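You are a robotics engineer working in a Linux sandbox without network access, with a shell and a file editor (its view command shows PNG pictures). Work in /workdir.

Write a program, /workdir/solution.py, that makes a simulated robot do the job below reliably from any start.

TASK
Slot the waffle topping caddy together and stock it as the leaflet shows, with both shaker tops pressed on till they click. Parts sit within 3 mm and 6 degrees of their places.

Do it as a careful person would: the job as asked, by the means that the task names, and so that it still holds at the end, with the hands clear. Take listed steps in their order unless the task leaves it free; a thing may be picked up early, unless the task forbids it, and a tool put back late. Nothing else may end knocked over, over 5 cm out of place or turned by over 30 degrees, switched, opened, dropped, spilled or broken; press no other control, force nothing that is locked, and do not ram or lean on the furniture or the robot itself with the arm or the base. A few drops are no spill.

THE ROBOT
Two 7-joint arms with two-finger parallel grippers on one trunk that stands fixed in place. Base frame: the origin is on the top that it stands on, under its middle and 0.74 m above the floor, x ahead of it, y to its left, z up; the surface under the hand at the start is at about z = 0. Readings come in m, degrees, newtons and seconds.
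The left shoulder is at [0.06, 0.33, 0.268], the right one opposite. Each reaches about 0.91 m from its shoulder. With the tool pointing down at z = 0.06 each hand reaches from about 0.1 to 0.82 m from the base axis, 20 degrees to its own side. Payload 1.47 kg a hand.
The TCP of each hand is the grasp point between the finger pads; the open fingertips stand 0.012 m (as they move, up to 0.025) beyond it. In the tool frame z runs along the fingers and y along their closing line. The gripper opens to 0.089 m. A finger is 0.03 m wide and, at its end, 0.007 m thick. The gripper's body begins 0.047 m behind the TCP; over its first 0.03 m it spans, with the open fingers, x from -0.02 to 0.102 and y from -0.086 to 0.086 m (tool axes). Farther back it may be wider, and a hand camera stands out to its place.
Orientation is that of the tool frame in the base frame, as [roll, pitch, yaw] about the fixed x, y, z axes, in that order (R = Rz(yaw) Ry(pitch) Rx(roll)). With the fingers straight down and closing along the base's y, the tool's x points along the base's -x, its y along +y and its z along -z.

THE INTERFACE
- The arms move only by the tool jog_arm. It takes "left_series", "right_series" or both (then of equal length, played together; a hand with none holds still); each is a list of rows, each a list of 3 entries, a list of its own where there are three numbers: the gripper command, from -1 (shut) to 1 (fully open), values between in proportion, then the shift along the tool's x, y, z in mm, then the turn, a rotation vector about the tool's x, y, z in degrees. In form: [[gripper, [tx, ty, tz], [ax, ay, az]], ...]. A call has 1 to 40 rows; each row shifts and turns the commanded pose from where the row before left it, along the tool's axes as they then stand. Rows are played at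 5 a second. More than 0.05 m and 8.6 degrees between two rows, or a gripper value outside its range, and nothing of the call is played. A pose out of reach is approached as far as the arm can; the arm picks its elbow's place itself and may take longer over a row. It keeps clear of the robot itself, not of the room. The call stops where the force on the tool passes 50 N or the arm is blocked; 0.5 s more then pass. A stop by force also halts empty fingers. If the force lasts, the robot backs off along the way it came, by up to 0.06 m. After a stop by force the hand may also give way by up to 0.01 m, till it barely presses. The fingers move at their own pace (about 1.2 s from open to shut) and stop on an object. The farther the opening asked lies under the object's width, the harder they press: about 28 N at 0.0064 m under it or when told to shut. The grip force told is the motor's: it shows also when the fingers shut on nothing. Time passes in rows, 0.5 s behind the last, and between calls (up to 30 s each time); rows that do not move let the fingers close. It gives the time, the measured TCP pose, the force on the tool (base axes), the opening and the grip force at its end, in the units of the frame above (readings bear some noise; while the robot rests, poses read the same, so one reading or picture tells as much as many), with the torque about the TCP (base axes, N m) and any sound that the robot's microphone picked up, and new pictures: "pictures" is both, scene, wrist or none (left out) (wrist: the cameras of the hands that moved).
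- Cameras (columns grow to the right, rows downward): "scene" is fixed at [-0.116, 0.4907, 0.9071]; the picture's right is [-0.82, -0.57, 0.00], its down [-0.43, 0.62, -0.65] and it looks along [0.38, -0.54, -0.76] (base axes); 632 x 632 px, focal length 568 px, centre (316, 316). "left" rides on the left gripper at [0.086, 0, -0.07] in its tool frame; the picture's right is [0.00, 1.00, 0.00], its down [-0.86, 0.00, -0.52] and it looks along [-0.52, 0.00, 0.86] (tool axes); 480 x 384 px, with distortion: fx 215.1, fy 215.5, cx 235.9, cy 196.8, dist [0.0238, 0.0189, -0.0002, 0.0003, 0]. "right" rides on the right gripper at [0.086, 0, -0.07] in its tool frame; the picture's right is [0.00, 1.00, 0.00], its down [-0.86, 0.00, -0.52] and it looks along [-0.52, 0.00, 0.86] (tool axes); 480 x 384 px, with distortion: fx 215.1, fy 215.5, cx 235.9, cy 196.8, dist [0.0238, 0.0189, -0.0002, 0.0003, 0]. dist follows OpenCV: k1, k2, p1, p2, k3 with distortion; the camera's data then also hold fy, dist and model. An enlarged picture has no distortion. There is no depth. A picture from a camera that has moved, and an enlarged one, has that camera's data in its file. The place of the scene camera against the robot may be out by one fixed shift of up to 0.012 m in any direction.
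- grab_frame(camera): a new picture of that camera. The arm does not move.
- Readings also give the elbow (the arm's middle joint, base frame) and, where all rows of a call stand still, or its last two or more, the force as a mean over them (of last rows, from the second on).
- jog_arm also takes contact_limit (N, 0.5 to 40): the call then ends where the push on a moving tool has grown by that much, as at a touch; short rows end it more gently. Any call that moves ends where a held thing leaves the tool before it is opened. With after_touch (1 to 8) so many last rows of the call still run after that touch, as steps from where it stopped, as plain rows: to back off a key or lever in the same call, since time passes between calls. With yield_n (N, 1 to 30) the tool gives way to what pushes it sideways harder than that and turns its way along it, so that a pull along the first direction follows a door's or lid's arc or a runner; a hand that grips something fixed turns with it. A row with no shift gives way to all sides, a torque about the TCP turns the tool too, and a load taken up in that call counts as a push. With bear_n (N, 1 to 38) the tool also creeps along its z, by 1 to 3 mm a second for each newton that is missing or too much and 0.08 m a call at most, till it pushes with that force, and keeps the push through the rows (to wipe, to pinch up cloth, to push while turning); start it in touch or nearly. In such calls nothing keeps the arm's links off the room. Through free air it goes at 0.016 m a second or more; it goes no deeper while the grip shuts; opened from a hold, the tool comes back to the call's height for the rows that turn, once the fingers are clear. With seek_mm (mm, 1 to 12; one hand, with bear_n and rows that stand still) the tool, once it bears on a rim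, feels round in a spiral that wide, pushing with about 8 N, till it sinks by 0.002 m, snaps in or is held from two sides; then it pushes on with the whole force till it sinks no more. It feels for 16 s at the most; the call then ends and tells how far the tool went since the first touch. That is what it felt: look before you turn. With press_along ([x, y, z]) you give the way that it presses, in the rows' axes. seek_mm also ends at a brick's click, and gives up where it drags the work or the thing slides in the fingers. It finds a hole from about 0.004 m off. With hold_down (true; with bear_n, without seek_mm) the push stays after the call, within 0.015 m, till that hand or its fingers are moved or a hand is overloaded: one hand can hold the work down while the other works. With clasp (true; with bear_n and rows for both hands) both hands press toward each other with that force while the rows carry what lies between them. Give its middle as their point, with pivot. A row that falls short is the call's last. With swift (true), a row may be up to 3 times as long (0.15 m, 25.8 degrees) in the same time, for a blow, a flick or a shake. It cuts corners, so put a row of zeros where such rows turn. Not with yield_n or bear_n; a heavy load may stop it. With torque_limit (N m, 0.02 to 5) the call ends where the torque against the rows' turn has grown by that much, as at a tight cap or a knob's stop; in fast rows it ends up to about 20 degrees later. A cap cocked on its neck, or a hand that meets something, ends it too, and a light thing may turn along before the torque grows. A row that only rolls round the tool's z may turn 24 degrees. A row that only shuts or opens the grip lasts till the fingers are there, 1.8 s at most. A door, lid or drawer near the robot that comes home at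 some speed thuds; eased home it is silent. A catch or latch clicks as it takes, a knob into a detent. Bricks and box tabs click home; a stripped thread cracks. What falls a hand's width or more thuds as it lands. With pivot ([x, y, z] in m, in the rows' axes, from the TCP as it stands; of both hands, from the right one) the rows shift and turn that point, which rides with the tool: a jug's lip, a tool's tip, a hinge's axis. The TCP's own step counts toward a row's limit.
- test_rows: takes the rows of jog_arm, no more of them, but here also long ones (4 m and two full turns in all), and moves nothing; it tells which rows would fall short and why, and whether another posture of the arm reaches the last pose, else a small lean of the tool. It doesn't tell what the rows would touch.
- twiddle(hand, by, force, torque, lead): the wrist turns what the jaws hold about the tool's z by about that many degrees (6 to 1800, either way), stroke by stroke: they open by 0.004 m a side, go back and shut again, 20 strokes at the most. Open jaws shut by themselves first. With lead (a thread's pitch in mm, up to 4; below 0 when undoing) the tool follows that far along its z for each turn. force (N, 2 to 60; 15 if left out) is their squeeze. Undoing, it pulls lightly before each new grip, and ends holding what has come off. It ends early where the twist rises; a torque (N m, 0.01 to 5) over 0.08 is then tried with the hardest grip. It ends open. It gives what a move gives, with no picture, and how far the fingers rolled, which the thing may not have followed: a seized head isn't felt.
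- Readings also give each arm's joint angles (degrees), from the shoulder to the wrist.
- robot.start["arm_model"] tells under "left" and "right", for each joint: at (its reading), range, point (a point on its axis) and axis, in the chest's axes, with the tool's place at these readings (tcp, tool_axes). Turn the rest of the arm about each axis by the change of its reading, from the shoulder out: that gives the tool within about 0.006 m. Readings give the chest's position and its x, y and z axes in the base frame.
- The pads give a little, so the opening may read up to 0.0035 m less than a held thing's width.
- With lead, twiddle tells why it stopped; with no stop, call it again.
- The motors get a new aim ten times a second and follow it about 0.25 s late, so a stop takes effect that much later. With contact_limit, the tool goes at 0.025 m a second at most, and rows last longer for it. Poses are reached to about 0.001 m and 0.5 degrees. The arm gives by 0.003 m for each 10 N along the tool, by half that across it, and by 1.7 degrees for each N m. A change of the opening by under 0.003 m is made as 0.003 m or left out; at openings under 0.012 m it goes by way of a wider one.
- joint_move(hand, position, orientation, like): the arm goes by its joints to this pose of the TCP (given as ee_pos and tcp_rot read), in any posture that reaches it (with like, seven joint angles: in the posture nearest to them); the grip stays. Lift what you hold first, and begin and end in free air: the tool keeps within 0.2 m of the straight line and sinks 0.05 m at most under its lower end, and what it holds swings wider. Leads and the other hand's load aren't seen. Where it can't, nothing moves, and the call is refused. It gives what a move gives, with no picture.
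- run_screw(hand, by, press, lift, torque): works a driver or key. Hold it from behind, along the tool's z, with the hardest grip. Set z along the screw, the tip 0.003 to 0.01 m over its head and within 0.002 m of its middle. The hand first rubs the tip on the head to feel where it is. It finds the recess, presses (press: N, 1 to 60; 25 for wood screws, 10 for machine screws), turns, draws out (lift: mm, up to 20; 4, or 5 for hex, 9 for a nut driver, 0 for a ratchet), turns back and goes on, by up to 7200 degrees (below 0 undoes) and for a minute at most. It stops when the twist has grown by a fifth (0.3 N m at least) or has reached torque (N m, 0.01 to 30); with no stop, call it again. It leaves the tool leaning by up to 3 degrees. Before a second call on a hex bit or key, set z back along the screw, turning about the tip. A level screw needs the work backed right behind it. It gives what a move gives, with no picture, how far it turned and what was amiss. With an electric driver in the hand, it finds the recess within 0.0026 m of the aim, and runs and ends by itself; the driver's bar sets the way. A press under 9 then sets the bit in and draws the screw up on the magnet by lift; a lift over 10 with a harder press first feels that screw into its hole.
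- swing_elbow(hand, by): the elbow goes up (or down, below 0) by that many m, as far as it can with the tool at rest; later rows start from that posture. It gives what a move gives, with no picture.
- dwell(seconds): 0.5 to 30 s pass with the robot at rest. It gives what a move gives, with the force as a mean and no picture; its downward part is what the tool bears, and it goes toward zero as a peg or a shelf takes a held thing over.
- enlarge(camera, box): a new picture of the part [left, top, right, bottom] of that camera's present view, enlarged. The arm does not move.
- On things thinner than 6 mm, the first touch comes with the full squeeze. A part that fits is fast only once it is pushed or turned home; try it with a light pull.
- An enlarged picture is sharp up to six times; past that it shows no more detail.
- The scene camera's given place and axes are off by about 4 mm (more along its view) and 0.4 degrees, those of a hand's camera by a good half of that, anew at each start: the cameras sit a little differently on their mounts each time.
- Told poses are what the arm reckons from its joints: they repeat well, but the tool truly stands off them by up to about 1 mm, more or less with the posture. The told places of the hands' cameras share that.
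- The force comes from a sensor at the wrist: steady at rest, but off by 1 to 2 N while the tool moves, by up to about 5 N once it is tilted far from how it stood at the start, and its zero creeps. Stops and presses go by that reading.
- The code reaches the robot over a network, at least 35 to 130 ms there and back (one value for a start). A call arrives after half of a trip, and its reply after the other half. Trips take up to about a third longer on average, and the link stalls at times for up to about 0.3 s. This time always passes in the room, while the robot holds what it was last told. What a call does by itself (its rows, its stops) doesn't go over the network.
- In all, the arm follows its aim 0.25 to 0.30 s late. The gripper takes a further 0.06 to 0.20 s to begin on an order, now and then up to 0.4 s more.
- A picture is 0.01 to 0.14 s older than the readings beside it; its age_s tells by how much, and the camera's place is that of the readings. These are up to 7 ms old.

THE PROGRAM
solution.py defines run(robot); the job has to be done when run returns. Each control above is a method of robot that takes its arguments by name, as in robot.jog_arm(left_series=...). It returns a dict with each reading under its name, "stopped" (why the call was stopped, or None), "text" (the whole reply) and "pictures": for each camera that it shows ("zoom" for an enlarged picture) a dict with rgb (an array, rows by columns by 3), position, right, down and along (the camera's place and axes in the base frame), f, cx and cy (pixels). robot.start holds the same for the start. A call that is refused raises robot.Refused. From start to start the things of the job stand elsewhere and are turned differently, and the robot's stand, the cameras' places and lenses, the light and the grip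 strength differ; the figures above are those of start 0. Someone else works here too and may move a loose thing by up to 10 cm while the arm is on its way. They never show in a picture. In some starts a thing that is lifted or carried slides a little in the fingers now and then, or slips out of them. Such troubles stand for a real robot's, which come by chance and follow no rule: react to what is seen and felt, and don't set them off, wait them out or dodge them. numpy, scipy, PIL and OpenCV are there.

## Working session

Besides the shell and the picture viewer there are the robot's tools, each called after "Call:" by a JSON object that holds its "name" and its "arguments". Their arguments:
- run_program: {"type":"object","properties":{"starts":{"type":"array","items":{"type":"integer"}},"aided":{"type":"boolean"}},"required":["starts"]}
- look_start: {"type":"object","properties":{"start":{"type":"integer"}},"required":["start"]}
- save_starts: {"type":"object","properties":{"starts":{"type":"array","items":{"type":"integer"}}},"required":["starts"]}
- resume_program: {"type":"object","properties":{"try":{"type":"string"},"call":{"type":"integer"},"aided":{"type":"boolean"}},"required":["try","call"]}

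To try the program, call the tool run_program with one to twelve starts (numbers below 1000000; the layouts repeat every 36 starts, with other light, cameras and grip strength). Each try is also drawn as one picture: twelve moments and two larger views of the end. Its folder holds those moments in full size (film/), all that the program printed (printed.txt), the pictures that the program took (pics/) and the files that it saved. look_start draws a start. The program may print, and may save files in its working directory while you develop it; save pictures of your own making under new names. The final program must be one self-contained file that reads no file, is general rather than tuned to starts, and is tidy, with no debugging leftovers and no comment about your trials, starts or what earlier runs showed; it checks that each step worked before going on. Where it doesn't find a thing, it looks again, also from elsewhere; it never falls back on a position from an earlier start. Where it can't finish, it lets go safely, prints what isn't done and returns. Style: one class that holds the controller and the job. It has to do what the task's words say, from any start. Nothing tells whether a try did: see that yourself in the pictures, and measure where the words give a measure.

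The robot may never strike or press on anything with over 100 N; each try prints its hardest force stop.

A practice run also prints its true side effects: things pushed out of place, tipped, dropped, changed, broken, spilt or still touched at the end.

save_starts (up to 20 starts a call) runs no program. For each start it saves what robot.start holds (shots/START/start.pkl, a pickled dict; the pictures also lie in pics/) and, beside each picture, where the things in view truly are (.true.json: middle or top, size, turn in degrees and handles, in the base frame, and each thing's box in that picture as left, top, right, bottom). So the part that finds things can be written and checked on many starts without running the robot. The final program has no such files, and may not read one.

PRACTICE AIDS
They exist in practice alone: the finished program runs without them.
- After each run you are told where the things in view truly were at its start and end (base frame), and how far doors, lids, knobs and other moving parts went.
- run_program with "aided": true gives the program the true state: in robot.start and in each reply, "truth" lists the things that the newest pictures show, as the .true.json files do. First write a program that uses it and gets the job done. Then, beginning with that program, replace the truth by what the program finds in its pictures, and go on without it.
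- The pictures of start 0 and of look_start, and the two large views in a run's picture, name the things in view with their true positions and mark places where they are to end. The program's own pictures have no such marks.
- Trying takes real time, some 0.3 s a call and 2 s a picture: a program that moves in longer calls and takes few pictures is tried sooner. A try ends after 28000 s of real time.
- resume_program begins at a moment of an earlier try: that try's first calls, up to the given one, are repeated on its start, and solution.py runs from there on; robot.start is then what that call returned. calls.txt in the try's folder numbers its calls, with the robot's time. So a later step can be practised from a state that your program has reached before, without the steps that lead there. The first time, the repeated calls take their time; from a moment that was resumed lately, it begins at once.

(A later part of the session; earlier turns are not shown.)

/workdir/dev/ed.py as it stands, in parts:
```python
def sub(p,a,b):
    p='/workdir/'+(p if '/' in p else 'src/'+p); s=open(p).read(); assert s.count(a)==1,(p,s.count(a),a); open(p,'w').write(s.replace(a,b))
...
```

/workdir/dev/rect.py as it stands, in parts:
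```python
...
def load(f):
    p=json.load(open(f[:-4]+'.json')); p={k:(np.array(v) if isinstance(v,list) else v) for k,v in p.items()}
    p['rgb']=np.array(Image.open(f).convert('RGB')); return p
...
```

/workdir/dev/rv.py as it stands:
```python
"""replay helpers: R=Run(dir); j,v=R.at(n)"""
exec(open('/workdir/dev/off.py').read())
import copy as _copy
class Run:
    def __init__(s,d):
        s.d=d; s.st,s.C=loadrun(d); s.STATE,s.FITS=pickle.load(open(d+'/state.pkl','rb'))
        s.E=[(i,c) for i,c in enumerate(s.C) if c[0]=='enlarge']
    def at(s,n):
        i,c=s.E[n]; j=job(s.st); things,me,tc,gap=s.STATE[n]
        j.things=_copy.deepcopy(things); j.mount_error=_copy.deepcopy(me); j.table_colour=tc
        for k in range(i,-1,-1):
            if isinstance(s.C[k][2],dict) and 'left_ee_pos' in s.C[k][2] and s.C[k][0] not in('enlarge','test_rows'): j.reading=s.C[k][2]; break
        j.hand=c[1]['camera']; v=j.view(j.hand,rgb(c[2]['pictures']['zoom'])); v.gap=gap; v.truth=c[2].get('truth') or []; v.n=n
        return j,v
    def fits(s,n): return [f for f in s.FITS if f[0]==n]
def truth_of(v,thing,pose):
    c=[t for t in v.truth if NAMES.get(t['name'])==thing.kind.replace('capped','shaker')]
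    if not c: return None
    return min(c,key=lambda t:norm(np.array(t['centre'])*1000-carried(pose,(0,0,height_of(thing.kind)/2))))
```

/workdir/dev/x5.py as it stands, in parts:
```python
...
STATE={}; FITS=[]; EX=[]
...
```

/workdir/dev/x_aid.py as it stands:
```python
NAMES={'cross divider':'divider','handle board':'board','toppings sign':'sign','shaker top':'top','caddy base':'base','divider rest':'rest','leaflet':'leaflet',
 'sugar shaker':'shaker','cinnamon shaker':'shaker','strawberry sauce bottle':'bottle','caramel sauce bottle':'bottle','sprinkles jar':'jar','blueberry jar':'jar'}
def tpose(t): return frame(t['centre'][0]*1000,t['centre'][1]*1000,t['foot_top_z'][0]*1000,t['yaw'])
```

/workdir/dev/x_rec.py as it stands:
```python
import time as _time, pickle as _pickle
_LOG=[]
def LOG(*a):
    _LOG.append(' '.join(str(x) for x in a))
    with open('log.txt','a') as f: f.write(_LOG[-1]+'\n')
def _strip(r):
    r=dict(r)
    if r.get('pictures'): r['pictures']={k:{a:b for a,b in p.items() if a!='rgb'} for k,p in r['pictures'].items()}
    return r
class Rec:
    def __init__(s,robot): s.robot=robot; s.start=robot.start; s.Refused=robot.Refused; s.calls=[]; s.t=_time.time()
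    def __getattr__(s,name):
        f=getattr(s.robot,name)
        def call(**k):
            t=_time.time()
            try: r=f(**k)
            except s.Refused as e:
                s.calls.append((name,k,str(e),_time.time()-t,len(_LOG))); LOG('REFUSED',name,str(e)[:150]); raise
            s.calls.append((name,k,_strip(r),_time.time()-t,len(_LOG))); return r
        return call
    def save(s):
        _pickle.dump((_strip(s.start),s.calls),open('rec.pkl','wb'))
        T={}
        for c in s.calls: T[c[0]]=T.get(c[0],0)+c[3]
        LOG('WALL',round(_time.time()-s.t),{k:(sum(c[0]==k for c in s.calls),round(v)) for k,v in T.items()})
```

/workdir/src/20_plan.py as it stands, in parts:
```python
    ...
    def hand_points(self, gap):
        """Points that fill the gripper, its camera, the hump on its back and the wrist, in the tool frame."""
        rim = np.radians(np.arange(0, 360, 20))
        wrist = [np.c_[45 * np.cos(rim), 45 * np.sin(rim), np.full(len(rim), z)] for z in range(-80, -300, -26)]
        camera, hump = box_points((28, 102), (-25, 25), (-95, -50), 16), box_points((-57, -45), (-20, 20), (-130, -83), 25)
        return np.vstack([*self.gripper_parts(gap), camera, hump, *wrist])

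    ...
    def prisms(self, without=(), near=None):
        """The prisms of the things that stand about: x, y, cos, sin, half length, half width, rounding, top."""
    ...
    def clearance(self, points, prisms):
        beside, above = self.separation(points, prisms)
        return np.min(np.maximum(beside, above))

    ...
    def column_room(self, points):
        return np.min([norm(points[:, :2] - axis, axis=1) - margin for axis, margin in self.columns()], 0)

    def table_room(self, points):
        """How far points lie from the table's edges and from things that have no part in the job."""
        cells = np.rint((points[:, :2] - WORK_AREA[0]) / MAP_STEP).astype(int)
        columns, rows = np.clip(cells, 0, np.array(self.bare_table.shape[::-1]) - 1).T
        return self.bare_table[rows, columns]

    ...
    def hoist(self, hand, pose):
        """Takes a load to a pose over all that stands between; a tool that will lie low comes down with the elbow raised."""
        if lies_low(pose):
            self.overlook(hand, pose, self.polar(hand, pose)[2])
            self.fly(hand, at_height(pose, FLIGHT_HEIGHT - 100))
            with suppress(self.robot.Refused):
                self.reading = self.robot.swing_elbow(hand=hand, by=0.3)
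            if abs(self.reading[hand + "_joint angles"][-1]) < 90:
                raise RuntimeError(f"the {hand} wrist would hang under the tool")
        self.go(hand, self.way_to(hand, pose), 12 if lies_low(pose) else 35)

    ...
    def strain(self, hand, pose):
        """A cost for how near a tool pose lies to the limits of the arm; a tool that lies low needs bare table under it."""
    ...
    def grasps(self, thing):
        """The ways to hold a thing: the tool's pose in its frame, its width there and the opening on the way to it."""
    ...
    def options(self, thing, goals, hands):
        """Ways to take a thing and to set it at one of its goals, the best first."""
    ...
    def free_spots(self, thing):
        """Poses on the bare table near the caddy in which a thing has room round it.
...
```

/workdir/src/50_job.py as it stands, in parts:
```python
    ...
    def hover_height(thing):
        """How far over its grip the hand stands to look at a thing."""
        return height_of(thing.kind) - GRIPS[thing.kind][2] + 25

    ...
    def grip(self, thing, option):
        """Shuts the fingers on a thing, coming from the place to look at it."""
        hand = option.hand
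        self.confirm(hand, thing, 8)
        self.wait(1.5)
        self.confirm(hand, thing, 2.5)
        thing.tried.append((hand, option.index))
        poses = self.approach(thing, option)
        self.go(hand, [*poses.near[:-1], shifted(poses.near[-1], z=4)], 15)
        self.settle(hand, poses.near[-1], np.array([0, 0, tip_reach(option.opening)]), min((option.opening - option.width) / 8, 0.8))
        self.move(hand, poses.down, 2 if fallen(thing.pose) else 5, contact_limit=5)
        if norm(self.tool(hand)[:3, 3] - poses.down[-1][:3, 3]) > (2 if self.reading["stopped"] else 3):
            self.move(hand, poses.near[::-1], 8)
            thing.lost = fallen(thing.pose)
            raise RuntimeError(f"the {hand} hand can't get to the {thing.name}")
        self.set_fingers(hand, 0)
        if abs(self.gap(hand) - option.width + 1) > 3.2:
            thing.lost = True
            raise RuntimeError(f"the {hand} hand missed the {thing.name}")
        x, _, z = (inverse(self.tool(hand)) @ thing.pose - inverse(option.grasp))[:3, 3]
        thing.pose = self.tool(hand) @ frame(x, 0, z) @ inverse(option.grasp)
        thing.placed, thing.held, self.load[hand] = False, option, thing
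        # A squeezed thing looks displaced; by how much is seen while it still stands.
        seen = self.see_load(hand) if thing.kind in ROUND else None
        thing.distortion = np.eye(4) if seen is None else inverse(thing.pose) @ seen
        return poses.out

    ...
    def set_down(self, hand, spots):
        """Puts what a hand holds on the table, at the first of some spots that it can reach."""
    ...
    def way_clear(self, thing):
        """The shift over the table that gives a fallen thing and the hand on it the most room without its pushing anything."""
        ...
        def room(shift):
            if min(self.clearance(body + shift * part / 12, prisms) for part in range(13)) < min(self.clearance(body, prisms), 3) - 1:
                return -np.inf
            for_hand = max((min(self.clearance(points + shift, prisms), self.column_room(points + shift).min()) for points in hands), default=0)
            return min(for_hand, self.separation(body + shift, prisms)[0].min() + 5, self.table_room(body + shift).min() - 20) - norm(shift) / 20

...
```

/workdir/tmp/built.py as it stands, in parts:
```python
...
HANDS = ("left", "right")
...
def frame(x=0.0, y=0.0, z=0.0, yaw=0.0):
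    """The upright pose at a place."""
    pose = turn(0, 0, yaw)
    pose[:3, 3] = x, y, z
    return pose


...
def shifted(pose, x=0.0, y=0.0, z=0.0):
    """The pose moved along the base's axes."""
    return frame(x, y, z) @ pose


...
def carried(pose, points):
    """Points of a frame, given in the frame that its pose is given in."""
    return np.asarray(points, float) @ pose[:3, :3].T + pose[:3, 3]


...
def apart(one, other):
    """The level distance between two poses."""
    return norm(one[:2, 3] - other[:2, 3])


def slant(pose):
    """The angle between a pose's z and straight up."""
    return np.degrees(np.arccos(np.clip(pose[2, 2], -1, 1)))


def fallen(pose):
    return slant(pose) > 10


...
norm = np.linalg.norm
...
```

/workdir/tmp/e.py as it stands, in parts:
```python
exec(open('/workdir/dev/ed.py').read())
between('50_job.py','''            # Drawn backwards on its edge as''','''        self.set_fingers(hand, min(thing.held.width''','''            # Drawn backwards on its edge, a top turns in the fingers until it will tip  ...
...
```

```bash
cd /workdir && cat src/40_find.py
```

```text
    # ----------------------------------------------------------------- finding

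    def trust(self, view):
        """How much each pixel of a view tells: nothing where the gripper is, and most straight down."""
        rows, columns = np.indices(view.rgb.shape[:2])
        rays = np.dstack([columns - view.centre[0], rows - view.centre[1], 0 * rows + view.f])
        trust = (np.minimum(rays @ view.told[2, :3] / norm(rays, axis=2), 0) ** 2).astype(np.float32)
        for part in self.gripper_parts(view.gap):
            outline = self.pixels(view, carried(inverse(view.told) @ view.tool, part))
            cv2.fillConvexPoly(trust, cv2.convexHull(outline.astype(np.int32)), 0)
        return cv2.erode(trust, np.ones((9, 9)))

    def homography(self, view, height, area):
        """Maps the cells of a level plane over an area, which is given by its corners, to the pixels of a view."""
        plane = inverse(self.camera(view)) @ frame(*area[0], height)
        lens = np.array([[view.f, 0, view.centre[0]], [0, view.f, view.centre[1]], [0, 0, 1]])
        return lens @ plane[:3, [0, 1, 3]] * (MAP_STEP, MAP_STEP, 1)

    def flatten(self, view, image, height, area):
        """An image of a view as it falls on a level plane."""
        size = [round(side / MAP_STEP) + 1 for side in np.subtract(area[1], area[0])]
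        return cv2.warpPerspective(image.astype(np.float32), self.homography(view, height, area), size, flags=cv2.INTER_LINEAR | cv2.WARP_INVERSE_MAP)

    def learn_table_colour(self, hand, views):
        """Takes the commonest colour in front of the robot for that of the table."""
        samples = []
        for view in views:
            flat = self.flatten(view, np.dstack([np.log(view.rgb + 4), self.trust(view)]), 0, ((60, -420), (440, 420)))
            samples.append(flat[cv2.erode(flat[..., 3], np.ones((3, 3))) > 0.3, :3])
        samples = np.vstack(samples)
        middle = np.median(samples, 0)
        for width in (0.15, 0.08, 0.05):
            off = samples - middle
            middle = np.median(samples[(np.ptp(off, axis=1) < width) & (np.abs(off[:, 1]) < 0.5)], 0)
        self.table_colour[hand] = middle.astype(np.float32)

    def colour_maps(self, views, colour, heights, area):
        """For each height, a map of the share of the views that show a colour there."""
        images = [np.dstack([self.likeness(v.hand, v.rgb, colour), np.ones(v.rgb.shape[:2])]) * self.trust(v)[..., None] for v in views]
        sums = [sum(self.flatten(view, image, height, area) for view, image in zip(views, images)) for height in heights]
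        return [total[..., 0] / (total[..., 1] + 0.15) for total in sums]

    def circle_map(self, views, radius, height, area):
        """A map of how clearly the views show a level circle round each point."""
        total = 0
        for view in views:
            flat = self.flatten(view, np.dstack([np.log(cv2.GaussianBlur(view.rgb, (0, 0), 0.8).mean(2) + 4), self.trust(view)]), height, area)
            dy, dx = np.gradient(flat[..., 0])
            trust = cv2.erode(flat[..., 1], np.ones((3, 3)))
            weight = trust / (dx ** 2 + dy ** 2 + 0.02 ** 2)
            total += np.dstack([(dx ** 2 - dy ** 2) * weight, 2 * dx * dy * weight, trust])
        y, x = np.mgrid[-9:10, -9:10] * MAP_STEP
        ring, angle = ramp(np.abs(np.hypot(x, y) - radius), 6, 2), 2 * np.arctan2(y, x)
        return sum(cv2.filter2D(total[..., i] / (total[..., 2] + 0.15), -1, ring * wave(angle) / ring.sum())
                   for i, wave in enumerate((np.cos, np.sin)))

    def candidates(self, views, thing, area, foot=0.0):
        """The likeliest poses for a standing thing: its layers show its colour, bare table is round it, and nothing else stands there."""
        layers = np.array([(x, y, 1, 0, *rest) for x, y, *rest in PATTERNS[thing.kind]], float)
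        heights = layers[:, -1] + foot
        table = self.colour_maps(views, "table", [0], area)[0]
        maps = self.colour_maps(views, thing.colour, heights, area)
        if thing.kind == "bottle":
            maps[-1:] = self.colour_maps(views, "white", heights[-1:], area)
        extent = int(np.max(np.hypot(layers[:, 4], np.abs(layers[:, 1]) + layers[:, 5]) + layers[:, 6] + 35) / MAP_STEP)
        y, x = np.mgrid[-extent:extent + 1, -extent:extent + 1] * MAP_STEP
        best, best_yaw = np.zeros_like(table), np.zeros_like(table)
        for yaw in [0] if thing.kind in ROUND else range(-120, -59, 3) if thing.kind == "leaflet" else range(-180, 0, 4):
            beside, _ = self.separation(carried(frame(yaw=-yaw), np.c_[x.ravel(), y.ravel(), 0 * x.ravel()]), layers)
            beside = beside.T.reshape(-1, *x.shape)
            around = (beside.min(0) > 8) * (beside.min(0) < 32) * 1.0
            around /= around.sum()
            masks = [mask / mask.sum() - around * (thing.colour != "table") for mask in ramp(beside, 2, -2)]
            score = np.prod([np.maximum(cv2.filter2D(layer, -1, mask), 0.02) for layer, mask in zip(maps, masks)], 0) ** (1 / len(maps))
            if thing.kind == "top":
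                score = ramp(score, 0.2, 0.6) * self.circle_map(views, layers[0, -2], heights[0], area)
            score *= ramp(cv2.filter2D(table, -1, around), 0.1, 0.45)
            best_yaw[score > best] = yaw
            best = np.maximum(best, score)
        places = map_places(best.shape, area)
        likely = best > 0.15
        contents = [part.name for part in self.things.values() if part.placed and thing.kind == "base"]
        room = self.separation(places[likely], self.prisms((thing.name, "rest", *contents)))[0].min(1)
        best[likely] *= room > np.max(layers[:, 5] + layers[:, 6]) + (20 if thing.kind == "divider" else -8)
        found = []
        while best.max() > 0.15 and len(found) < 5:
            row, column = np.unravel_index(best.argmax(), best.shape)
            found.append(frame(*places[row, column, :2], foot, best_yaw[row, column]))
            cv2.circle(best, (int(column), int(row)), extent * 2 // 3, 0, -1)
        return found

    def colour_volume(self, views, thing, colour, area):
        """How far the views speak for (1) or against (-1) a colour at each cell over an area, where no known thing hides it."""
        heights = np.arange(0, 200, MAP_STEP)
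        shape = self.flatten(views[0], views[0].rgb, 0, area).shape[:2]
        spots = map_places(shape, area).reshape(-1, 3)
        unlike = [other.name for other in self.things.values() if other.colour != colour]
        reliefs = np.dstack([self.relief(spots, self.prisms((thing.name, *without)), 4, 3).reshape(shape) for without in ((), unlike)])
        votes = weights = 0
        for view in views:
            ground = np.zeros((*view.rgb.shape[:2], 2))
            for height in heights:
                met = cv2.warpPerspective(reliefs, self.homography(view, height, area), view.rgb.shape[1::-1], flags=cv2.INTER_NEAREST) > height
                ground[met] = height
            vote = 2 * self.likeness(view.hand, view.rgb, colour) - 1
            vote = np.where((ground[..., 1] > 0) & (ground[..., 1] >= ground[..., 0]), np.minimum(vote, 0.3), vote)
            image = np.dstack([vote, self.trust(view), ground[..., 0]])
            vote, trust, hiding = np.moveaxis([self.flatten(view, image, height, area) for height in heights], -1, 0)
            trust = trust * (hiding <= heights[:, None, None])
            votes, weights = votes + vote * trust, weights + trust
        return np.where(self.table_room(spots).reshape(shape) > 0, (votes - 0.1) / (weights + 0.2), -1)

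    def probes(self, kind, count):
        """Points in and round a thing, in its own frame, which of them lie inside it, and which of those in a white band."""
        corners = self.edges(kind)[:, 0]
        points = np.random.default_rng(0).uniform(corners.min(0) - 12, corners.max(0) + 12, (count, 3)) * (1, kind in ROUND, 1)
        inside = self.within(kind, points)
        return points, inside, inside & np.any([(low < points[:, 2]) & (points[:, 2] < high) for low, high in WHITE_BANDS.get(kind, [])], 0)

    def fallen_candidates(self, views, thing, area):
        """The likeliest poses for a thing that may lie any way up: its inside shows its colours and its surroundings don't."""
        chance, middle = np.random.default_rng(0), np.array([0, 0, height_of(thing.kind) / 2])
        points, inside, white = self.probes(thing.kind, 500)
        weight = np.where(inside, 1 / inside.sum(), -0.5 / (~inside).sum())
        volume = np.array([self.colour_volume(views, thing, colour, area).T for colour in (thing.colour, "white")])
        volume = np.pad(volume, [(0, 0)] + [(1, 1)] * 3, constant_values=-1)
        origin = np.r_[area[0], 0] - MAP_STEP

        def rating(places, spins):
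            placed = places[:, None] + (points - middle) @ spins.transpose(0, 2, 1)
            cells = np.clip(np.rint((placed - origin) / MAP_STEP).astype(int), (0, 0, 1), np.array(volume.shape[1:]) - 1)
            sunk = np.maximum(-placed[:, inside, 2].min(1), 0)
            return volume[(white.astype(int), *np.moveaxis(cells, -1, 0))] @ weight - sunk / 40

        odds = np.exp(8 * volume[0].ravel())
        places = origin + MAP_STEP * np.transpose(np.unravel_index(chance.choice(odds.size, 6000, p=odds / odds.sum()), volume[0].shape))
        spins = Rotation.from_quat(chance.normal(size=(len(places), 4))).as_matrix()
        scores = rating(places, spins)
        for size, count in zip(np.geomspace(12, 0.8, 150), np.geomspace(1500, 60, 150).astype(int)):
            places, spins, scores = (array[np.argsort(-scores)[:count]] for array in (places, spins, scores))
            moves = chance.normal(0, size, (2, count, 3)) * chance.random((2, count, 1))
            trial = places + moves[0], spins @ Rotation.from_rotvec(moves[1] / 35).as_matrix()
            rated = rating(*trial)
            better = rated > scores
            places[better], spins[better], scores[better] = trial[0][better], trial[1][better], rated[better]
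        found = []
        for index in np.argsort(-scores):
            pose = frame(*places[index]) @ turn(*rotation_vector(spins[index])) @ frame(*-middle)
            if all(norm(pose[:3, 3] - other[:3, 3]) > 12 for other in found):
                found.append(pose)
        return found[:3]

    def colour_fit(self, views, thing):
        """The share of a thing's skin that shows the colour that it should."""
        points, inside, white = self.probes(thing.kind, 2500)
        agreement = [0]
        for view in views:
            near_side = np.sign(carried(inverse(thing.pose), view.told[:3, 3])[1])
            skin = points[inside] + (0, near_side * (PLATES[thing.kind][0] / 2 if thing.kind in PLATES else 0), 0)
            rgb = self.sample(view.rgb, self.pixels(view, carried(inverse(self.camera(view)) @ thing.pose, skin))[None])[0]
            right = np.abs(self.likeness(view.hand, rgb, thing.colour) - white[inside] * (thing.colour != "white"))
            agreement.extend(right[~self.hidden(view, thing, thing.pose, skin)])
        return np.mean(agreement)

    def upended(self, kind, pose):
        return pose @ frame(z=self.edges(kind)[:, 0, 2].max()) @ turn(0, 180, 0)

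    def grounded(self, kind, pose):
        """A thing's pose brought down or up onto the floor under it, if that is near."""
        points = carried(pose, self.edges(kind)[:, 0])
        lowest = frame(*points[points[:, 2].argmin()])
        in_rest = np.all(np.abs((inverse(self.things["rest"].pose) @ pose)[:2, 3]) < 70) and not fallen(pose)
        drop = lowest[2, 3] - (FLOOR if self.in_caddy(lowest) else REST_FLOOR * in_rest)
        return shifted(pose, z=-drop * (drop < 6))

    def examine(self, views, thing, guesses):
        """The pose of a thing that fits close views best, starting from guesses, after how well it fits."""
        def refit(spread):
            pose, quality = self.refine(views, trial, spread, frame(*middle_of(thing.kind, trial.pose)))
            trial.pose = pose @ frame(yaw=bearing(-pose[2]) * (thing.kind in ROUND))
            return quality * (1 + pose[2, 2] / 12)

        trial, fits = posed(thing, None), [(0.0, thing.pose)]
        for trial.pose in guesses if len(views) > 1 else []:
            for spread in ((10, 10, 12, 0, 0, 0), (8,) * 6, (8, 8, 8, 0, 0, 0)):
                refit(spread)
            fits.append((refit((8,) * 6) * self.colour_fit(views, trial), trial.pose))
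            trial.pose = levelled(thing.kind, trial.pose)
            fits.append((1.1 * refit((3, 3, 4, 0, 0, 2)) * self.colour_fit(views, trial), trial.pose))
        return max(fits, key=lambda fit: fit[0])

    def overlook(self, hand, pose, twist=0.0):
        """Takes a hand high up to where its camera looks down on a place."""
        azimuth, distance, _ = self.polar(hand, pose)
        radius = np.clip(distance, 260, 480)
        lean = -np.clip((distance - radius) / 8, 0, 25)
        return self.fly(hand, self.around_shoulder(hand, azimuth, radius, 370, twist) @ pointing_down(lean))

    def nearest_hand(self, pose):
        loaded = [hand for hand in HANDS if self.load[hand]]
        return min(loaded or HANDS, key=lambda hand: self.polar(hand, pose)[1] + 200 * (hand != self.hand))

    def find(self, thing, poses, aside=0.0):
        """Looks, from above or from aside, whether a thing is at one of some poses."""
        last_seen = thing.pose
        for pose in poses:
            self.note(thing, pose)
            self.use(self.nearest_hand(pose))
            if self.overlook(self.hand, shifted(pose, y=aside)) and self.locate(self.hand, thing, 14, 5):
                thing.lost = False
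                return True
        self.note(thing, last_seen)
        return False

    def views_round(self, place, reach):
        """Views from all round of what lies within some reach of a place."""
        self.use(self.nearest_hand(frame(*place)))
        over = frame(*place, self.polar(self.hand, frame(*place))[0])
        corners = place + box_points((-reach, reach), (-reach, reach), (0, 0), 999)
        return [self.look(self.hand, corners) for x, y in VIEWPOINTS if self.overlook(self.hand, over @ frame(x, y))]

    def trace(self, thing, guesses):
        """Examines the places of some guesses one after the other, and yields what examine tells of each."""
        while guesses:
            places = np.array([middle_of(thing.kind, pose) for pose in guesses])
            near = norm(places - places[0], axis=1) < 40
            views = self.views_round(places[0], max(height_of(thing.kind) / 2, PRISMS[thing.kind][0][2], 24) + 18)
            yield self.examine(views, thing, list(compress(guesses, near)))
            guesses = list(compress(guesses, ~near))

    def survey(self, swing=0.0):
        """Views of the whole table, from places that are swung round the shoulders by some angle."""
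        views = []
        for hand in [hand for hand in HANDS if self.load[hand]] or HANDS:
            self.use(hand)
            seen = [self.look(hand) for azimuth, radius, lean in SURVEY[hand]
                    if self.fly(hand, self.around_shoulder(hand, azimuth + swing, radius, 420) @ pointing_down(lean))]
            if hand not in self.table_colour:
                self.learn_table_colour(hand, seen)
            views += seen
        return views

    def search(self, thing):
        """Looks for a thing that has moved or fallen, round the place where it was last seen and then over the whole table."""
        x, y = thing.pose[:2, 3]
        anchor, seats = self.seats(thing)
        likely = [thing.pose]
        if thing is not anchor and apart(thing.pose, anchor.pose @ seats[0]) < 60:
            likely.append(anchor.pose @ seats[0])
        fits = [(0.0, thing.pose)]
        for area in (((x - 240, y - 240), (x + 240, y + 240)),) * 2 + (WORK_AREA,):
            self.wait(3)
            views = self.survey() if area is WORK_AREA else self.views_round((x, y, 0), 200)
            guesses = self.candidates(views, thing, area) if views else []
            if thing.kind in ("base", "top"):
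                if self.find(thing, guesses + [pose for pose in likely if not fallen(pose)]):
                    return
                guesses = [self.upended("top", pose) for pose in guesses[:2] if thing.kind == "top"]
            elif views:
                lying = self.fallen_candidates(views, thing, area)
                guesses = lying + [self.upended(thing.kind, pose) for pose in lying] + guesses[:2] + likely
            for fit in self.trace(thing, guesses):
                fits.append(fit)
                if fit[0] > SURE_FIT:
                    break
            if fits[-1][0] > SURE_FIT:
                break
        score, pose = max(fits, key=lambda fit: fit[0])
        if score < FAIR_FIT:
            raise RuntimeError(f"the {thing.name} can't be found")
        thing.pose, thing.lost = self.grounded(thing.kind, pose), False

    def recover(self, thing):
        """Finds a lost thing, and looks again at the things round it, which it may have pushed."""
        last_seen = thing.pose
        self.search(thing)
        for other in self.things.values():
            near = min(apart(other.pose, pose) for pose in (last_seen, thing.pose)) < 90 + sum(PRISMS[t.kind][0][2] for t in (thing, other))
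            if near and other is not thing and other.kind in GOOD_FIT and not other.placed and not self.find(other, [other.pose]):
                with suppress(RuntimeError):
                    self.search(other)

    def take_stock(self):
        """Finds all parts, the leaflet and the bare table, and sets the cameras right."""
        wanted = [("base", "base", "brown", 0), ("board", "board", "wood", REST_FLOOR), *((name, "divider", "wood", REST_FLOOR) for name in DIVIDERS),
                  *((name, kind, colour, 0) for name, (kind, colour, _, _) in STOCK.items() if colour != "white"),
                  ("sign", "sign", "green", 0), ("sugar shaker", "shaker", "white", 0), *((name, "top", "table", 0) for name in TOPS)]
        for name, kind, colour, _ in [("leaflet", "leaflet", "cream", 0), *wanted]:
            self.add(name, kind, frame(), colour).lost = True
        views = []
        for side in (0, 1, -1):
            views += self.survey(11 * side)
            self.find_leaflet(views)
            for name, _, _, foot in wanted:
                if self.things[name].lost:
                    self.find(self.things[name], self.candidates(views, self.things[name], WORK_AREA, foot), 120 * side)
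            missing = [name for name, _, _, _ in wanted if self.things[name].lost]
            if not missing:
                break
        else:
            raise RuntimeError("not found: " + ", ".join(missing))
        first, second, board = (self.things[name] for name in (*DIVIDERS, "board"))
        if apart(first.pose, board.pose) < apart(second.pose, board.pose):
            first.pose, second.pose = second.pose, first.pose
        self.add("rest", "rest", at_height(second.pose, 0))
        self.map_table(views)
        for hand in sorted(HANDS, key=lambda hand: hand != self.hand):
            self.calibrate(hand)
        if not self.calibrated:
            raise RuntimeError("no camera gets a good view of the base")

    def find_leaflet(self, views):
        """Finds the leaflet, which leans back and faces the robot, so that the arms can keep clear of it."""
        leaflet, fits = self.things["leaflet"], []
        for pose in self.candidates(views, leaflet, ((300, -1100), (1000, 500))):
            page = pose @ frame(y=-98) @ turn(-29, 0, 0)
            found, quality = self.refine(views, posed(leaflet, page), (16, 16, 0, 0, 0, 5), pose)
            fits.append((quality, found @ inverse(page) @ pose))
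        if fits:
            leaflet.pose, leaflet.lost = max(fits, key=lambda fit: fit[0])[1], False

    def map_table(self, views):
        """Maps how far each place is from where the table ends or carries something that isn't part of the job."""
        table = self.colour_maps(views, "table", [0], WORK_AREA)[0] > 0.4
        beside, _ = self.separation(map_places(table.shape, WORK_AREA)[~table], self.prisms(("leaflet", "post", "left arm", "right arm")))
        table[~table] = beside.min(1) < 60
        self.bare_table = MAP_STEP * cv2.distanceTransform(table.astype(np.uint8), cv2.DIST_L2, 5)
```

```bash
cd /workdir && cat dev/x9.py dev/t21.py dev/s.sh dev/build.py; ls; ls runs 2>/dev/null | tail -5
```

```text
class Topple(Dev):
    """practice: lay parts over on purpose, then stand them up again"""
    def topple(self,th):
        rng=self.rng; S=self.free_spots(th); o=self.take(th,S,HANDS)
        if not o: return
        hand=o.hand; g=inverse(th.pose)@self.tool(hand); pr=self.prisms((th.name,)); b=self.things['base'].pose
        for _ in range(3000):
            s=rng.choice([-1,1])
            tilt=turn(s*40,0,0) if th.kind=='top' else turn(0,-60,0) if th.kind in ROUND else turn(s*50,0,0)
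            p=frame(*b[:2,3]+rng.uniform(-230,230,2),0,rng.uniform(0,360))@tilt; B=carried(p,self.body_points(th.kind))
            p=shifted(p,z=(65 if th.kind=='top' else 8 if th.kind in ROUND else 22)-B[:,2].min()); r=self.separation(B,pr)[0].min(); H=carried(p@g,self.hand_points(70))
            lo=60 if th.kind=='top' else 8
            if lo<r<lo+25 and not self.in_caddy(p) and self.table_room(B).min()>70 and self.column_room(H).min()>30 and self.strain(hand,p@g)<3 and self.clearance(H,pr)>10 and H[:,2].min()>5 and self.clearance(carried(p@g,[WRIST]),pr)>100:
                way=self.way_to(hand,p@g)
                if self.reaches(hand,way): self.go(hand,way); break
        self.load[hand]=None; self.set_fingers(hand,70 if th.kind in ROUND else 30); a=self.aim[hand]@frame(z=-50); self.go(hand,[a,shifted(a,z=60)],10); th.lost=True
        self.L('TROUBLE DROPPED',th.name)
    def stand(self,th):
        if fallen(th.pose): self.free(th); raise RuntimeError('again')
        if not self.find(th,[th.pose]): th.lost=True; raise RuntimeError('not standing')
        self.L('TROUBLE-FREE DONE',th.name)
    def work(self):
        self.take_stock()
        self.rng=np.random.default_rng(SEED+int(abs(self.robot.start['right_ee_pos'][1])*1e4)+int(self.robot.start['pictures']['scene']['f']*100))
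        for g in GROUPS:
            th=self.things[STEPS[self.rng.choice(g)]]
            try: self.attempt(th,self.topple); self.attempt(th,self.stand)
            except RuntimeError as e: print('Stopped',e)
SEED=1; GROUPS=[[9,10],[11],[0],[2]]
Dev=Topple
exec(open('/workdir/dev/rv.py').read())
import time
from multiprocessing import Pool
def one(d):
    R=Run(d); X=pickle.load(open(d+'/ex.pkl','rb')); n=min(k for k,s in R.STATE.items() if 'rest' in s[0]); j,v=R.at(n); j.bare_table=X[1]
    out=[]; rng=np.random.default_rng(1); b=j.things['base'].pose
    for t in j.things.values(): t.tried=[]
    for name,att in (('first divider',frame(z=3)@turn(90,0,0)),('board',frame(z=4)@turn(90,0,0)),('sign',frame(z=8.5)@turn(90,0,0)),('sprinkles jar',frame(z=24)@turn(0,90,0)),('first shaker top',frame(z=17)@turn(0,180,0))):
        th=j.things[name]; p0=th.pose; pr=j.prisms((name,)); res=[]
        while len(res)<6:
            p=frame(*b[:2,3]+rng.uniform(-260,260,2),0,rng.uniform(0,360))@att; B=carried(p,j.body_points(th.kind))
            if j.separation(B,pr)[0].min()<5 or j.in_caddy(p) or j.table_room(B).min()<20: continue
            th.pose=p; O=j.options(th,j.free_spots(th),HANDS); tag=''
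            for k in range(2):
                if not O: th.pose=shifted(th.pose,*j.way_clear(th)); O=j.options(th,j.free_spots(th),HANDS); tag+='d'
            res.append(tag+str(len({id(o.goal) for o in O})))
        th.pose=p0; out.append(name[-4:]+' '+' '.join(res))
    return d[-2:]+' '+' | '.join(out)
D=sorted(glob.glob('runs/030*')+glob.glob('runs/032*'))
with Pool(os.cpu_count()) as p: print('\n'.join(p.map(one,D)))
cd /workdir; python dev/sm.py $1 | grep -v SEARCH | sed -E 's/\[[0-9]+, [0-9]+, [0-9]+, ([0-9]+, )?([0-9]+)\]/#\2/; s/couldn.t be brought.*/again/; s/ shaker top/ top/; s/\.0([],])/\1/g' | awk '{k=$2 $3 $4 $5 $6; if (c[k]++<5 || $1=="==") print; if ($1=="==") delete c}'
"""usage: build.py [extra dev files...]  -> solution.py"""
import sys, glob
src = ''.join(open(f).read() for f in sorted(glob.glob('/workdir/src/*.py')))
for f in sys.argv[1:]:
    src += '\n\n' + open('/workdir/dev/' + f).read()
compile(src, 'solution.py', 'exec')
open('/workdir/solution.py', 'w').write(src)
print(src.count('\n'), 'lines')
dev
pics
runs
shots
solution.py
src
start0
tmp
035_start37
036_start48
036_start49
036_start50
036_start51
```

```bash
cd /workdir && cp -r src tmp/src_ctx8 && python - <<'E'
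exec(open('dev/ed.py').read())
sub('src/20_plan.py','''if abs(self.reading[hand + "_joint angles"][-1]) < 90:''','''if pose[2, 3] < 110 and abs(self.reading[hand + "_joint angles"][-1]) < 90:''')
sub('src/50_job.py','''        thing.placed, thing.held, self.load[hand] = False, option, thing
''','''        thing.placed, thing.held, thing.origin, self.load[hand] = False, option, thing.pose, thing
''')
sub('src/50_job.py','''            with suppress(RuntimeError):
                spots = [spot for spot in self.free_spots(thing) if np.isfinite(self.strain(hand, spot @ grasp)) and apart(spot, thing.pose) > 15]
                self.set_down(hand, sorted(spots, key=lambda spot: self.strain(hand, spot @ grasp) + apart(spot, thing.pose) / 30))
        if self.load[hand]:
''','''            with suppress(RuntimeError):
                spots = [spot for spot in self.free_spots(thing) if np.isfinite(self.strain(hand, spot @ grasp)) and apart(spot, thing.pose) > 15]
                self.set_down(hand, sorted(spots, key=lambda spot: self.strain(hand, spot @ grasp) + apart(spot, thing.pose) / 30))
        if self.load[hand] and fallen(thing.origin):
            with suppress(RuntimeError):
                self.set_down(hand, [thing.origin])
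        if self.load[hand]:
''')
sub('src/50_job.py','''self.table_room(body + shift).min() - 20) - norm(shift) / 20''','''self.table_room(body + shift).min() - 20) - (norm(shift) or 400) / 20''')
E
cat dev/ed.py | head -20; ls runs/036_start48; grep -n "sign" runs/036_start48/printed.txt | grep -v EXAMINE | head -20 | cut -c1-250
```

```text
def sub(p,a,b):
    p='/workdir/'+(p if '/' in p else 'src/'+p); s=open(p).read(); assert s.count(a)==1,(p,s.count(a),a); open(p,'w').write(s.replace(a,b))
def between(p,a,b,new):
    p='/workdir/'+(p if '/' in p else 'src/'+p); s=open(p).read(); i=s.index(a); k=s.index(b,i+1) if b else len(s); open(p,'w').write(s[:i]+new+s[k:])
calls.txt
ex.pkl
film
film.png
log.txt
pics
printed.txt
rec.pkl
solution.py
state.pkl
1:Stopped all attempts with the sign failed
```

```bash
cd /workdir && cat dev/rv.py | head -50; cat > dev/t22.py <<'E'
exec(open('/workdir/dev/rv.py').read())
for d in ('runs/036_start48','runs/036_start51'):
    R=Run(d); X=pickle.load(open(d+'/ex.pkl','rb'))
    ks=[k for k,s in R.STATE.items() if 'rest' in s[0]]
    for n in sorted(ks)[::-1]:
        j,v=R.at(n)
        if fallen(j.things['sign'].pose) and not j.things['sign'].lost and not fallen(j.things['board'].pose) and not fallen(j.things['first divider'].pose): break
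    j.bare_table=X[1]
    for t in j.things.values(): t.tried=[]
    th=j.things['sign']; print(d,n,np.round(th.pose,2).tolist())
    pr=j.prisms(('sign',))
    for k in range(3):
        S=j.free_spots(th); O=j.options(th,S,HANDS); print(' options',len(O),'spots',len(S))
        for g,w,op in list(j.grasps(th))[6:]:
            for sp in (0,180):
                p=th.pose@frame(yaw=sp)@g
                if slant(p)>125:
                    H=j.hand_points(op); H=carried(p,np.vstack([H,H-(0,0,j.hover_height(th))]))
                    print('  pick',round(slant(p)),'clear',round(j.clearance(H,pr),1),'low',round(H[:,2].min(),1),'col',round(j.column_room(H).min()),[round(j.strain(h,p),1) for h in HANDS],[sum(np.isfinite(j.strain(h,s@g)) for s in S) for h in HANDS])
        if O: break
        s=j.way_clear(th); print('  shift',s.round()); th.pose=shifted(th.pose,*s)
E
python dev/build.py && python dev/t22.py
```

```text
"""replay helpers: R=Run(dir); j,v=R.at(n)"""
exec(open('/workdir/dev/off.py').read())
import copy as _copy
class Run:
    def __init__(s,d):
        s.d=d; s.st,s.C=loadrun(d); s.STATE,s.FITS=pickle.load(open(d+'/state.pkl','rb'))
        s.E=[(i,c) for i,c in enumerate(s.C) if c[0]=='enlarge']
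    def at(s,n):
        i,c=s.E[n]; j=job(s.st); things,me,tc,gap=s.STATE[n]
        j.things=_copy.deepcopy(things); j.mount_error=_copy.deepcopy(me); j.table_colour=tc
        for k in range(i,-1,-1):
            if isinstance(s.C[k][2],dict) and 'left_ee_pos' in s.C[k][2] and s.C[k][0] not in('enlarge','test_rows'): j.reading=s.C[k][2]; break
        j.hand=c[1]['camera']; v=j.view(j.hand,rgb(c[2]['pictures']['zoom'])); v.gap=gap; v.truth=c[2].get('truth') or []; v.n=n
        return j,v
    def fits(s,n): return [f for f in s.FITS if f[0]==n]
def truth_of(v,thing,pose):
    c=[t for t in v.truth if NAMES.get(t['name'])==thing.kind.replace('capped','shaker')]
    if not c: return None
    return min(c,key=lambda t:norm(np.array(t['centre'])*1000-carried(pose,(0,0,height_of(thing.kind)/2))))
1749 lines
runs/036_start48 337 [[0.17, -0.0, -0.99, 444.25], [-0.99, 0.0, -0.17, 142.98], [0.0, 1.0, -0.0, 8.5], [0.0, 0.0, 0.0, 1.0]]
 options 0 spots 360
  pick 161 clear -18.3 low 4.5 col 201 [np.float64(1.2), np.float64(1.2)] [np.int64(58), np.int64(29)]
  shift [ 0. 90.  0.]
 options 11 spots 360
  pick 161 clear 16.4 low 4.5 col 151 [np.float64(2.1), np.float64(1.1)] [np.int64(57), np.int64(29)]
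runs/036_start51 103 [[0.13, -0.0, 0.99, 299.31], [0.99, -0.0, -0.13, -50.96], [0.0, 1.0, 0.0, 8.5], [0.0, 0.0, 0.0, 1.0]]
 options 0 spots 352
  pick 161 clear -19.9 low 4.5 col 243 [np.float64(0.6), np.float64(0.5)] [np.int64(45), np.int64(26)]
  shift [-23. -87.   0.]
 options 2 spots 352
  pick 161 clear 9.9 low 4.5 col 180 [np.float64(0.7), np.float64(0.4)] [np.int64(45), np.int64(25)]
```

```bash
cd /workdir && sed -i 's/^SEED=1; GROUPS=.*/SEED=1; GROUPS=[[2],[11]]/' dev/x9.py && python dev/build.py x_rec.py x_aid.py x5.py x9.py
```

```text
1878 lines
```

Call:
{"name": "run_program", "arguments": {"starts": [48,50,51,52], "aided": true}}

```text
start 48: the program ran to its end; ended at 387 s after 243 calls; force stops 0; side effects: none; picture: runs/037_start48/film.png
truly, at the start (base frame, m): handle board middle [0.309, 0.344, 0.072], turned -117.0 degrees; toppings sign middle [0.415, 0.263, 0.022], turned -103.0 degrees; sugar shaker middle [0.318, -0.356, 0.043], turned -32.0 degrees; cinnamon shaker middle [0.14, -0.203, 0.043], turned 45.0 degrees; strawberry sauce bottle middle [0.394, -0.258, 0.065], turned 86.0 degrees; caramel sauce bottle middle [0.269, -0.187, 0.065], turned -180.0 degrees; sprinkles jar middle [0.239, -0.114, 0.044], turned 150.0 degrees; blueberry jar middle [0.427, 0.062, 0.044], turned 130.0 degrees; shaker top middle [0.371, -0.115, 0.009], turned -128.0 degrees; shaker top middle [0.143, 0.045, 0.009], turned 42.0 degrees; leaflet middle [0.601, -0.188, 0.133], turned -96.0 degrees; caddy base middle [0.294, 0.063, 0.024], turned -90.0 degrees; scrap tray middle [0.402, 0.629, 0.015], turned -90.0 degrees; divider rest middle [0.26, 0.369, 0.011], turned -117.0 degrees
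truly, at the end (base frame, m): cross divider middle [0.211, 0.395, 0.028], turned -117.0 degrees; cross divider middle [0.26, 0.369, 0.028], turned -117.0 degrees; handle board middle [0.509, 0.501, 0.067], turned 30.0 degrees; toppings sign middle [0.178, 0.235, 0.022], turned 84.0 degrees; sugar shaker middle [0.318, -0.356, 0.043], turned -32.0 degrees; cinnamon shaker middle [0.14, -0.203, 0.043], turned 45.0 degrees; strawberry sauce bottle middle [0.394, -0.258, 0.065], turned 86.0 degrees; caramel sauce bottle middle [0.269, -0.187, 0.065], turned -180.0 degrees; sprinkles jar middle [0.239, -0.114, 0.044], turned 150.0 degrees; blueberry jar middle [0.427, 0.062, 0.044], turned 130.0 degrees; shaker top middle [0.371, -0.115, 0.009], turned -128.0 degrees; shaker top middle [0.143, 0.045, 0.009], turned 42.0 degrees; caddy base middle [0.294, 0.063, 0.024], turned -90.0 degrees; divider rest middle [0.26, 0.369, 0.011], turned -117.0 degrees

start 50: the program ran to its end; ended at 422 s after 260 calls; force stops 0; side effects: none; picture: runs/037_start50/film.png
truly, at the start (base frame, m): cross divider middle [0.318, 0.31, 0.028], turned -105.0 degrees; cross divider middle [0.371, 0.296, 0.028], turned -105.0 degrees; handle board middle [0.424, 0.281, 0.072], turned -105.0 degrees; toppings sign middle [0.129, 0.033, 0.022], turned 9.0 degrees; sugar shaker middle [0.321, -0.217, 0.043], turned 16.0 degrees; cinnamon shaker middle [0.392, -0.032, 0.043], turned 62.0 degrees; strawberry sauce bottle middle [0.275, -0.138, 0.065], turned -83.0 degrees; caramel sauce bottle middle [0.403, -0.155, 0.065], turned -48.0 degrees; sprinkles jar middle [0.415, -0.365, 0.044], turned -42.0 degrees; blueberry jar middle [0.2, -0.316, 0.044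], turned 112.0 degrees; shaker top middle [0.08, -0.168, 0.009], turned 73.0 degrees; shaker top middle [0.212, -0.214, 0.009], turned 124.0 degrees; divider rest middle [0.371, 0.296, 0.011], turned -105.0 degrees; caddy base middle [0.26, 0.01, 0.024], turned -92.0 degrees; leaflet middle [0.582, -0.282, 0.133], turned -92.0 degrees
truly, at the end (base frame, m): cross divider middle [0.318, 0.31, 0.028], turned -105.0 degrees; cross divider middle [0.371, 0.296, 0.028], turned -105.0 degrees; handle board middle [0.55, 0.421, 0.067], turned -180.0 degrees; toppings sign middle [0.469, 0.06, 0.022], turned 150.0 degrees; sugar shaker middle [0.321, -0.217, 0.043], turned 16.0 degrees; cinnamon shaker middle [0.392, -0.032, 0.043], turned 62.0 degrees; strawberry sauce bottle middle [0.275, -0.138, 0.065], turned -83.0 degrees; caramel sauce bottle middle [0.403, -0.155, 0.065], turned -48.0 degrees; sprinkles jar middle [0.415, -0.365, 0.044], turned -42.0 degrees; blueberry jar middle [0.2, -0.316, 0.044], turned 112.0 degrees; shaker top middle [0.08, -0.168, 0.009], turned 73.0 degrees; shaker top middle [0.212, -0.214, 0.009], turned 124.0 degrees; caddy base middle [0.26, 0.01, 0.024], turned -92.0 degrees; divider rest middle [0.371, 0.296, 0.011], turned -105.0 degrees

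start 51: the program ran to its end; ended at 2546 s after 1974 calls; force stops 0; side effects: tc sign is still touched; picture: runs/037_start51/film.png
truly, at the start (base frame, m): cross divider middle [0.295, 0.441, 0.028], turned -86.0 degrees; cross divider middle [0.349, 0.445, 0.028], turned -86.0 degrees; handle board middle [0.404, 0.449, 0.072], turned -86.0 degrees; toppings sign middle [0.019, 0.178, 0.022], turned -152.0 degrees; sugar shaker middle [0.384, -0.075, 0.043], turned -42.0 degrees; strawberry sauce bottle middle [0.25, -0.202, 0.065], turned -77.0 degrees; caramel sauce bottle middle [0.449, 0.162, 0.065], turned 75.0 degrees; sprinkles jar middle [0.296, 0.011, 0.044], turned 100.0 degrees; blueberry jar middle [0.16, 0.015, 0.044], turned 129.0 degrees; shaker top middle [0.366, -0.202, 0.009], turned -177.0 degrees; shaker top middle [0.385, -0.312, 0.009], turned 110.0 degrees; divider rest middle [0.349, 0.445, 0.011], turned -86.0 degrees; leaflet middle [0.609, -0.028, 0.133], turned -85.0 degrees; caddy base middle [0.285, 0.165, 0.024], turned -86.0 degrees; scrap tray middle [0.354, 0.736, 0.015], turned -86.0 degrees
truly, at the end (base frame, m): cross divider middle [0.295, 0.441, 0.028], turned -86.0 degrees; cross divider middle [0.349, 0.445, 0.028], turned -86.0 degrees; handle board middle [0.451, 0.621, 0.067], turned -150.0 degrees; toppings sign middle [0.372, 0.147, 0.356], turned 60.0 degrees; sugar shaker middle [0.384, -0.075, 0.043], turned -42.0 degrees; cinnamon shaker middle [0.135, 0.205, 0.043], turned -2.0 degrees; strawberry sauce bottle middle [0.25, -0.202, 0.065], turned -77.0 degrees; caramel sauce bottle middle [0.449, 0.162, 0.065], turned 75.0 degrees; sprinkles jar middle [0.296, 0.011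, 0.044], turned 100.0 degrees; blueberry jar middle [0.16, 0.015, 0.044], turned 129.0 degrees; shaker top middle [0.366, -0.202, 0.009], turned -177.0 degrees; shaker top middle [0.385, -0.312, 0.009], turned 110.0 degrees; caddy base middle [0.285, 0.165, 0.024], turned -86.0 degrees; leaflet middle [0.609, -0.028, 0.133], turned -85.0 degrees
Stopped all attempts with the sign failed

start 52: the program ran to its end; ended at 425 s after 269 calls; force stops 0; side effects: none; picture: runs/037_start52/film.png
truly, at the start (base frame, m): cross divider middle [0.297, 0.326, 0.028], turned -94.0 degrees; cross divider middle [0.351, 0.322, 0.028], turned -94.0 degrees; handle board middle [0.406, 0.318, 0.072], turned -94.0 degrees; toppings sign middle [0.158, 0.222, 0.022], turned 120.0 degrees; sugar shaker middle [0.431, 0.038, 0.043], turned 148.0 degrees; cinnamon shaker middle [0.487, 0.133, 0.043], turned -58.0 degrees; strawberry sauce bottle middle [0.257, -0.119, 0.065], turned 5.0 degrees; caramel sauce bottle middle [0.405, -0.118, 0.065], turned 3.0 degrees; sprinkles jar middle [0.234, -0.215, 0.044], turned -82.0 degrees; blueberry jar middle [0.322, -0.274, 0.044], turned 45.0 degrees; shaker top middle [0.44, -0.261, 0.009], turned -165.0 degrees; shaker top middle [0.189, 0.083, 0.009], turned -13.0 degrees; leaflet middle [0.637, -0.214, 0.133], turned -90.0 degrees; divider rest middle [0.351, 0.322, 0.011], turned -94.0 degrees; caddy base middle [0.306, 0.069, 0.024], turned -90.0 degrees; scrap tray middle [0.421, 0.633, 0.015], turned -90.0 degrees
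truly, at the end (base frame, m): cross divider middle [0.297, 0.326, 0.028], turned -94.0 degrees; cross divider middle [0.351, 0.322, 0.028], turned -94.0 degrees; handle board middle [0.49, 0.5, 0.067], turned -150.0 degrees; toppings sign middle [0.182, -0.155, 0.022], turned -20.0 degrees; sugar shaker middle [0.431, 0.038, 0.043], turned 148.0 degrees; cinnamon shaker middle [0.487, 0.133, 0.043], turned -58.0 degrees; strawberry sauce bottle middle [0.257, -0.119, 0.065], turned 5.0 degrees; caramel sauce bottle middle [0.405, -0.118, 0.065], turned 3.0 degrees; sprinkles jar middle [0.234, -0.215, 0.044], turned -82.0 degrees; blueberry jar middle [0.322, -0.274, 0.044], turned 45.0 degrees; shaker top middle [0.44, -0.261, 0.009], turned -165.0 degrees; shaker top middle [0.189, 0.083, 0.009], turned -13.0 degrees; caddy base middle [0.306, 0.069, 0.024], turned -90.0 degrees
```

```bash
cd /workdir && ls runs/037_start51/film | head -20; bash dev/s.sh 037 | grep -v EXAMINE | cut -c1-200 | head -40
```

```text
00_0s.png
01_56s.png
02_119s.png
03_247s.png
04_391s.png
05_607s.png
06_838s.png
07_1034s.png
08_1273s.png
09_1744s.png
10_2151s.png
11_2546s.png
== 037_start48 done 2 taps 0 387 s ['545']
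   226 TROUBLE DROPPED board
   264 FREE board
   305 TROUBLE again
   310 TROUBLE-FREE DONE board
   344 TROUBLE DROPPED sign
   387 TROUBLE-FREE DONE sign
== 037_start50 done 2 taps 0 421 s ['606']
   218 TROUBLE DROPPED board
   254 FREE board
   295 TROUBLE again
   301 TROUBLE-FREE DONE board
   329 TROUBLE DROPPED sign
   364 FREE sign
   413 TROUBLE again
   421 TROUBLE-FREE DONE sign
== 037_start51 done 1 taps 0 2543 s ['6093']
   215 TROUBLE DROPPED board
   251 FREE board
   291 TROUBLE again
   296 TROUBLE-FREE DONE board
   335 TROUBLE the right arm fell short
   354 TROUBLE the sign has moved
   377 TROUBLE the left hand missed the sign
   448 TROUBLE DROPPED sign
   674 TROUBLE the sign can't be found
   884 TROUBLE the sign can't be found
   1090 TROUBLE the sign can't be found
   1315 TROUBLE the sign can't be found
   1518 TROUBLE the sign can't be found
   PRINT Stopped all attempts with the sign failed
== 037_start52 done 2 taps 0 425 s ['610']
   225 TROUBLE DROPPED board
   263 FREE board
   305 TROUBLE again
   311 TROUBLE not standing
   345 TROUBLE-FREE DONE board
   384 TROUBLE DROPPED sign
   425 TROUBLE-FREE DONE sign
```

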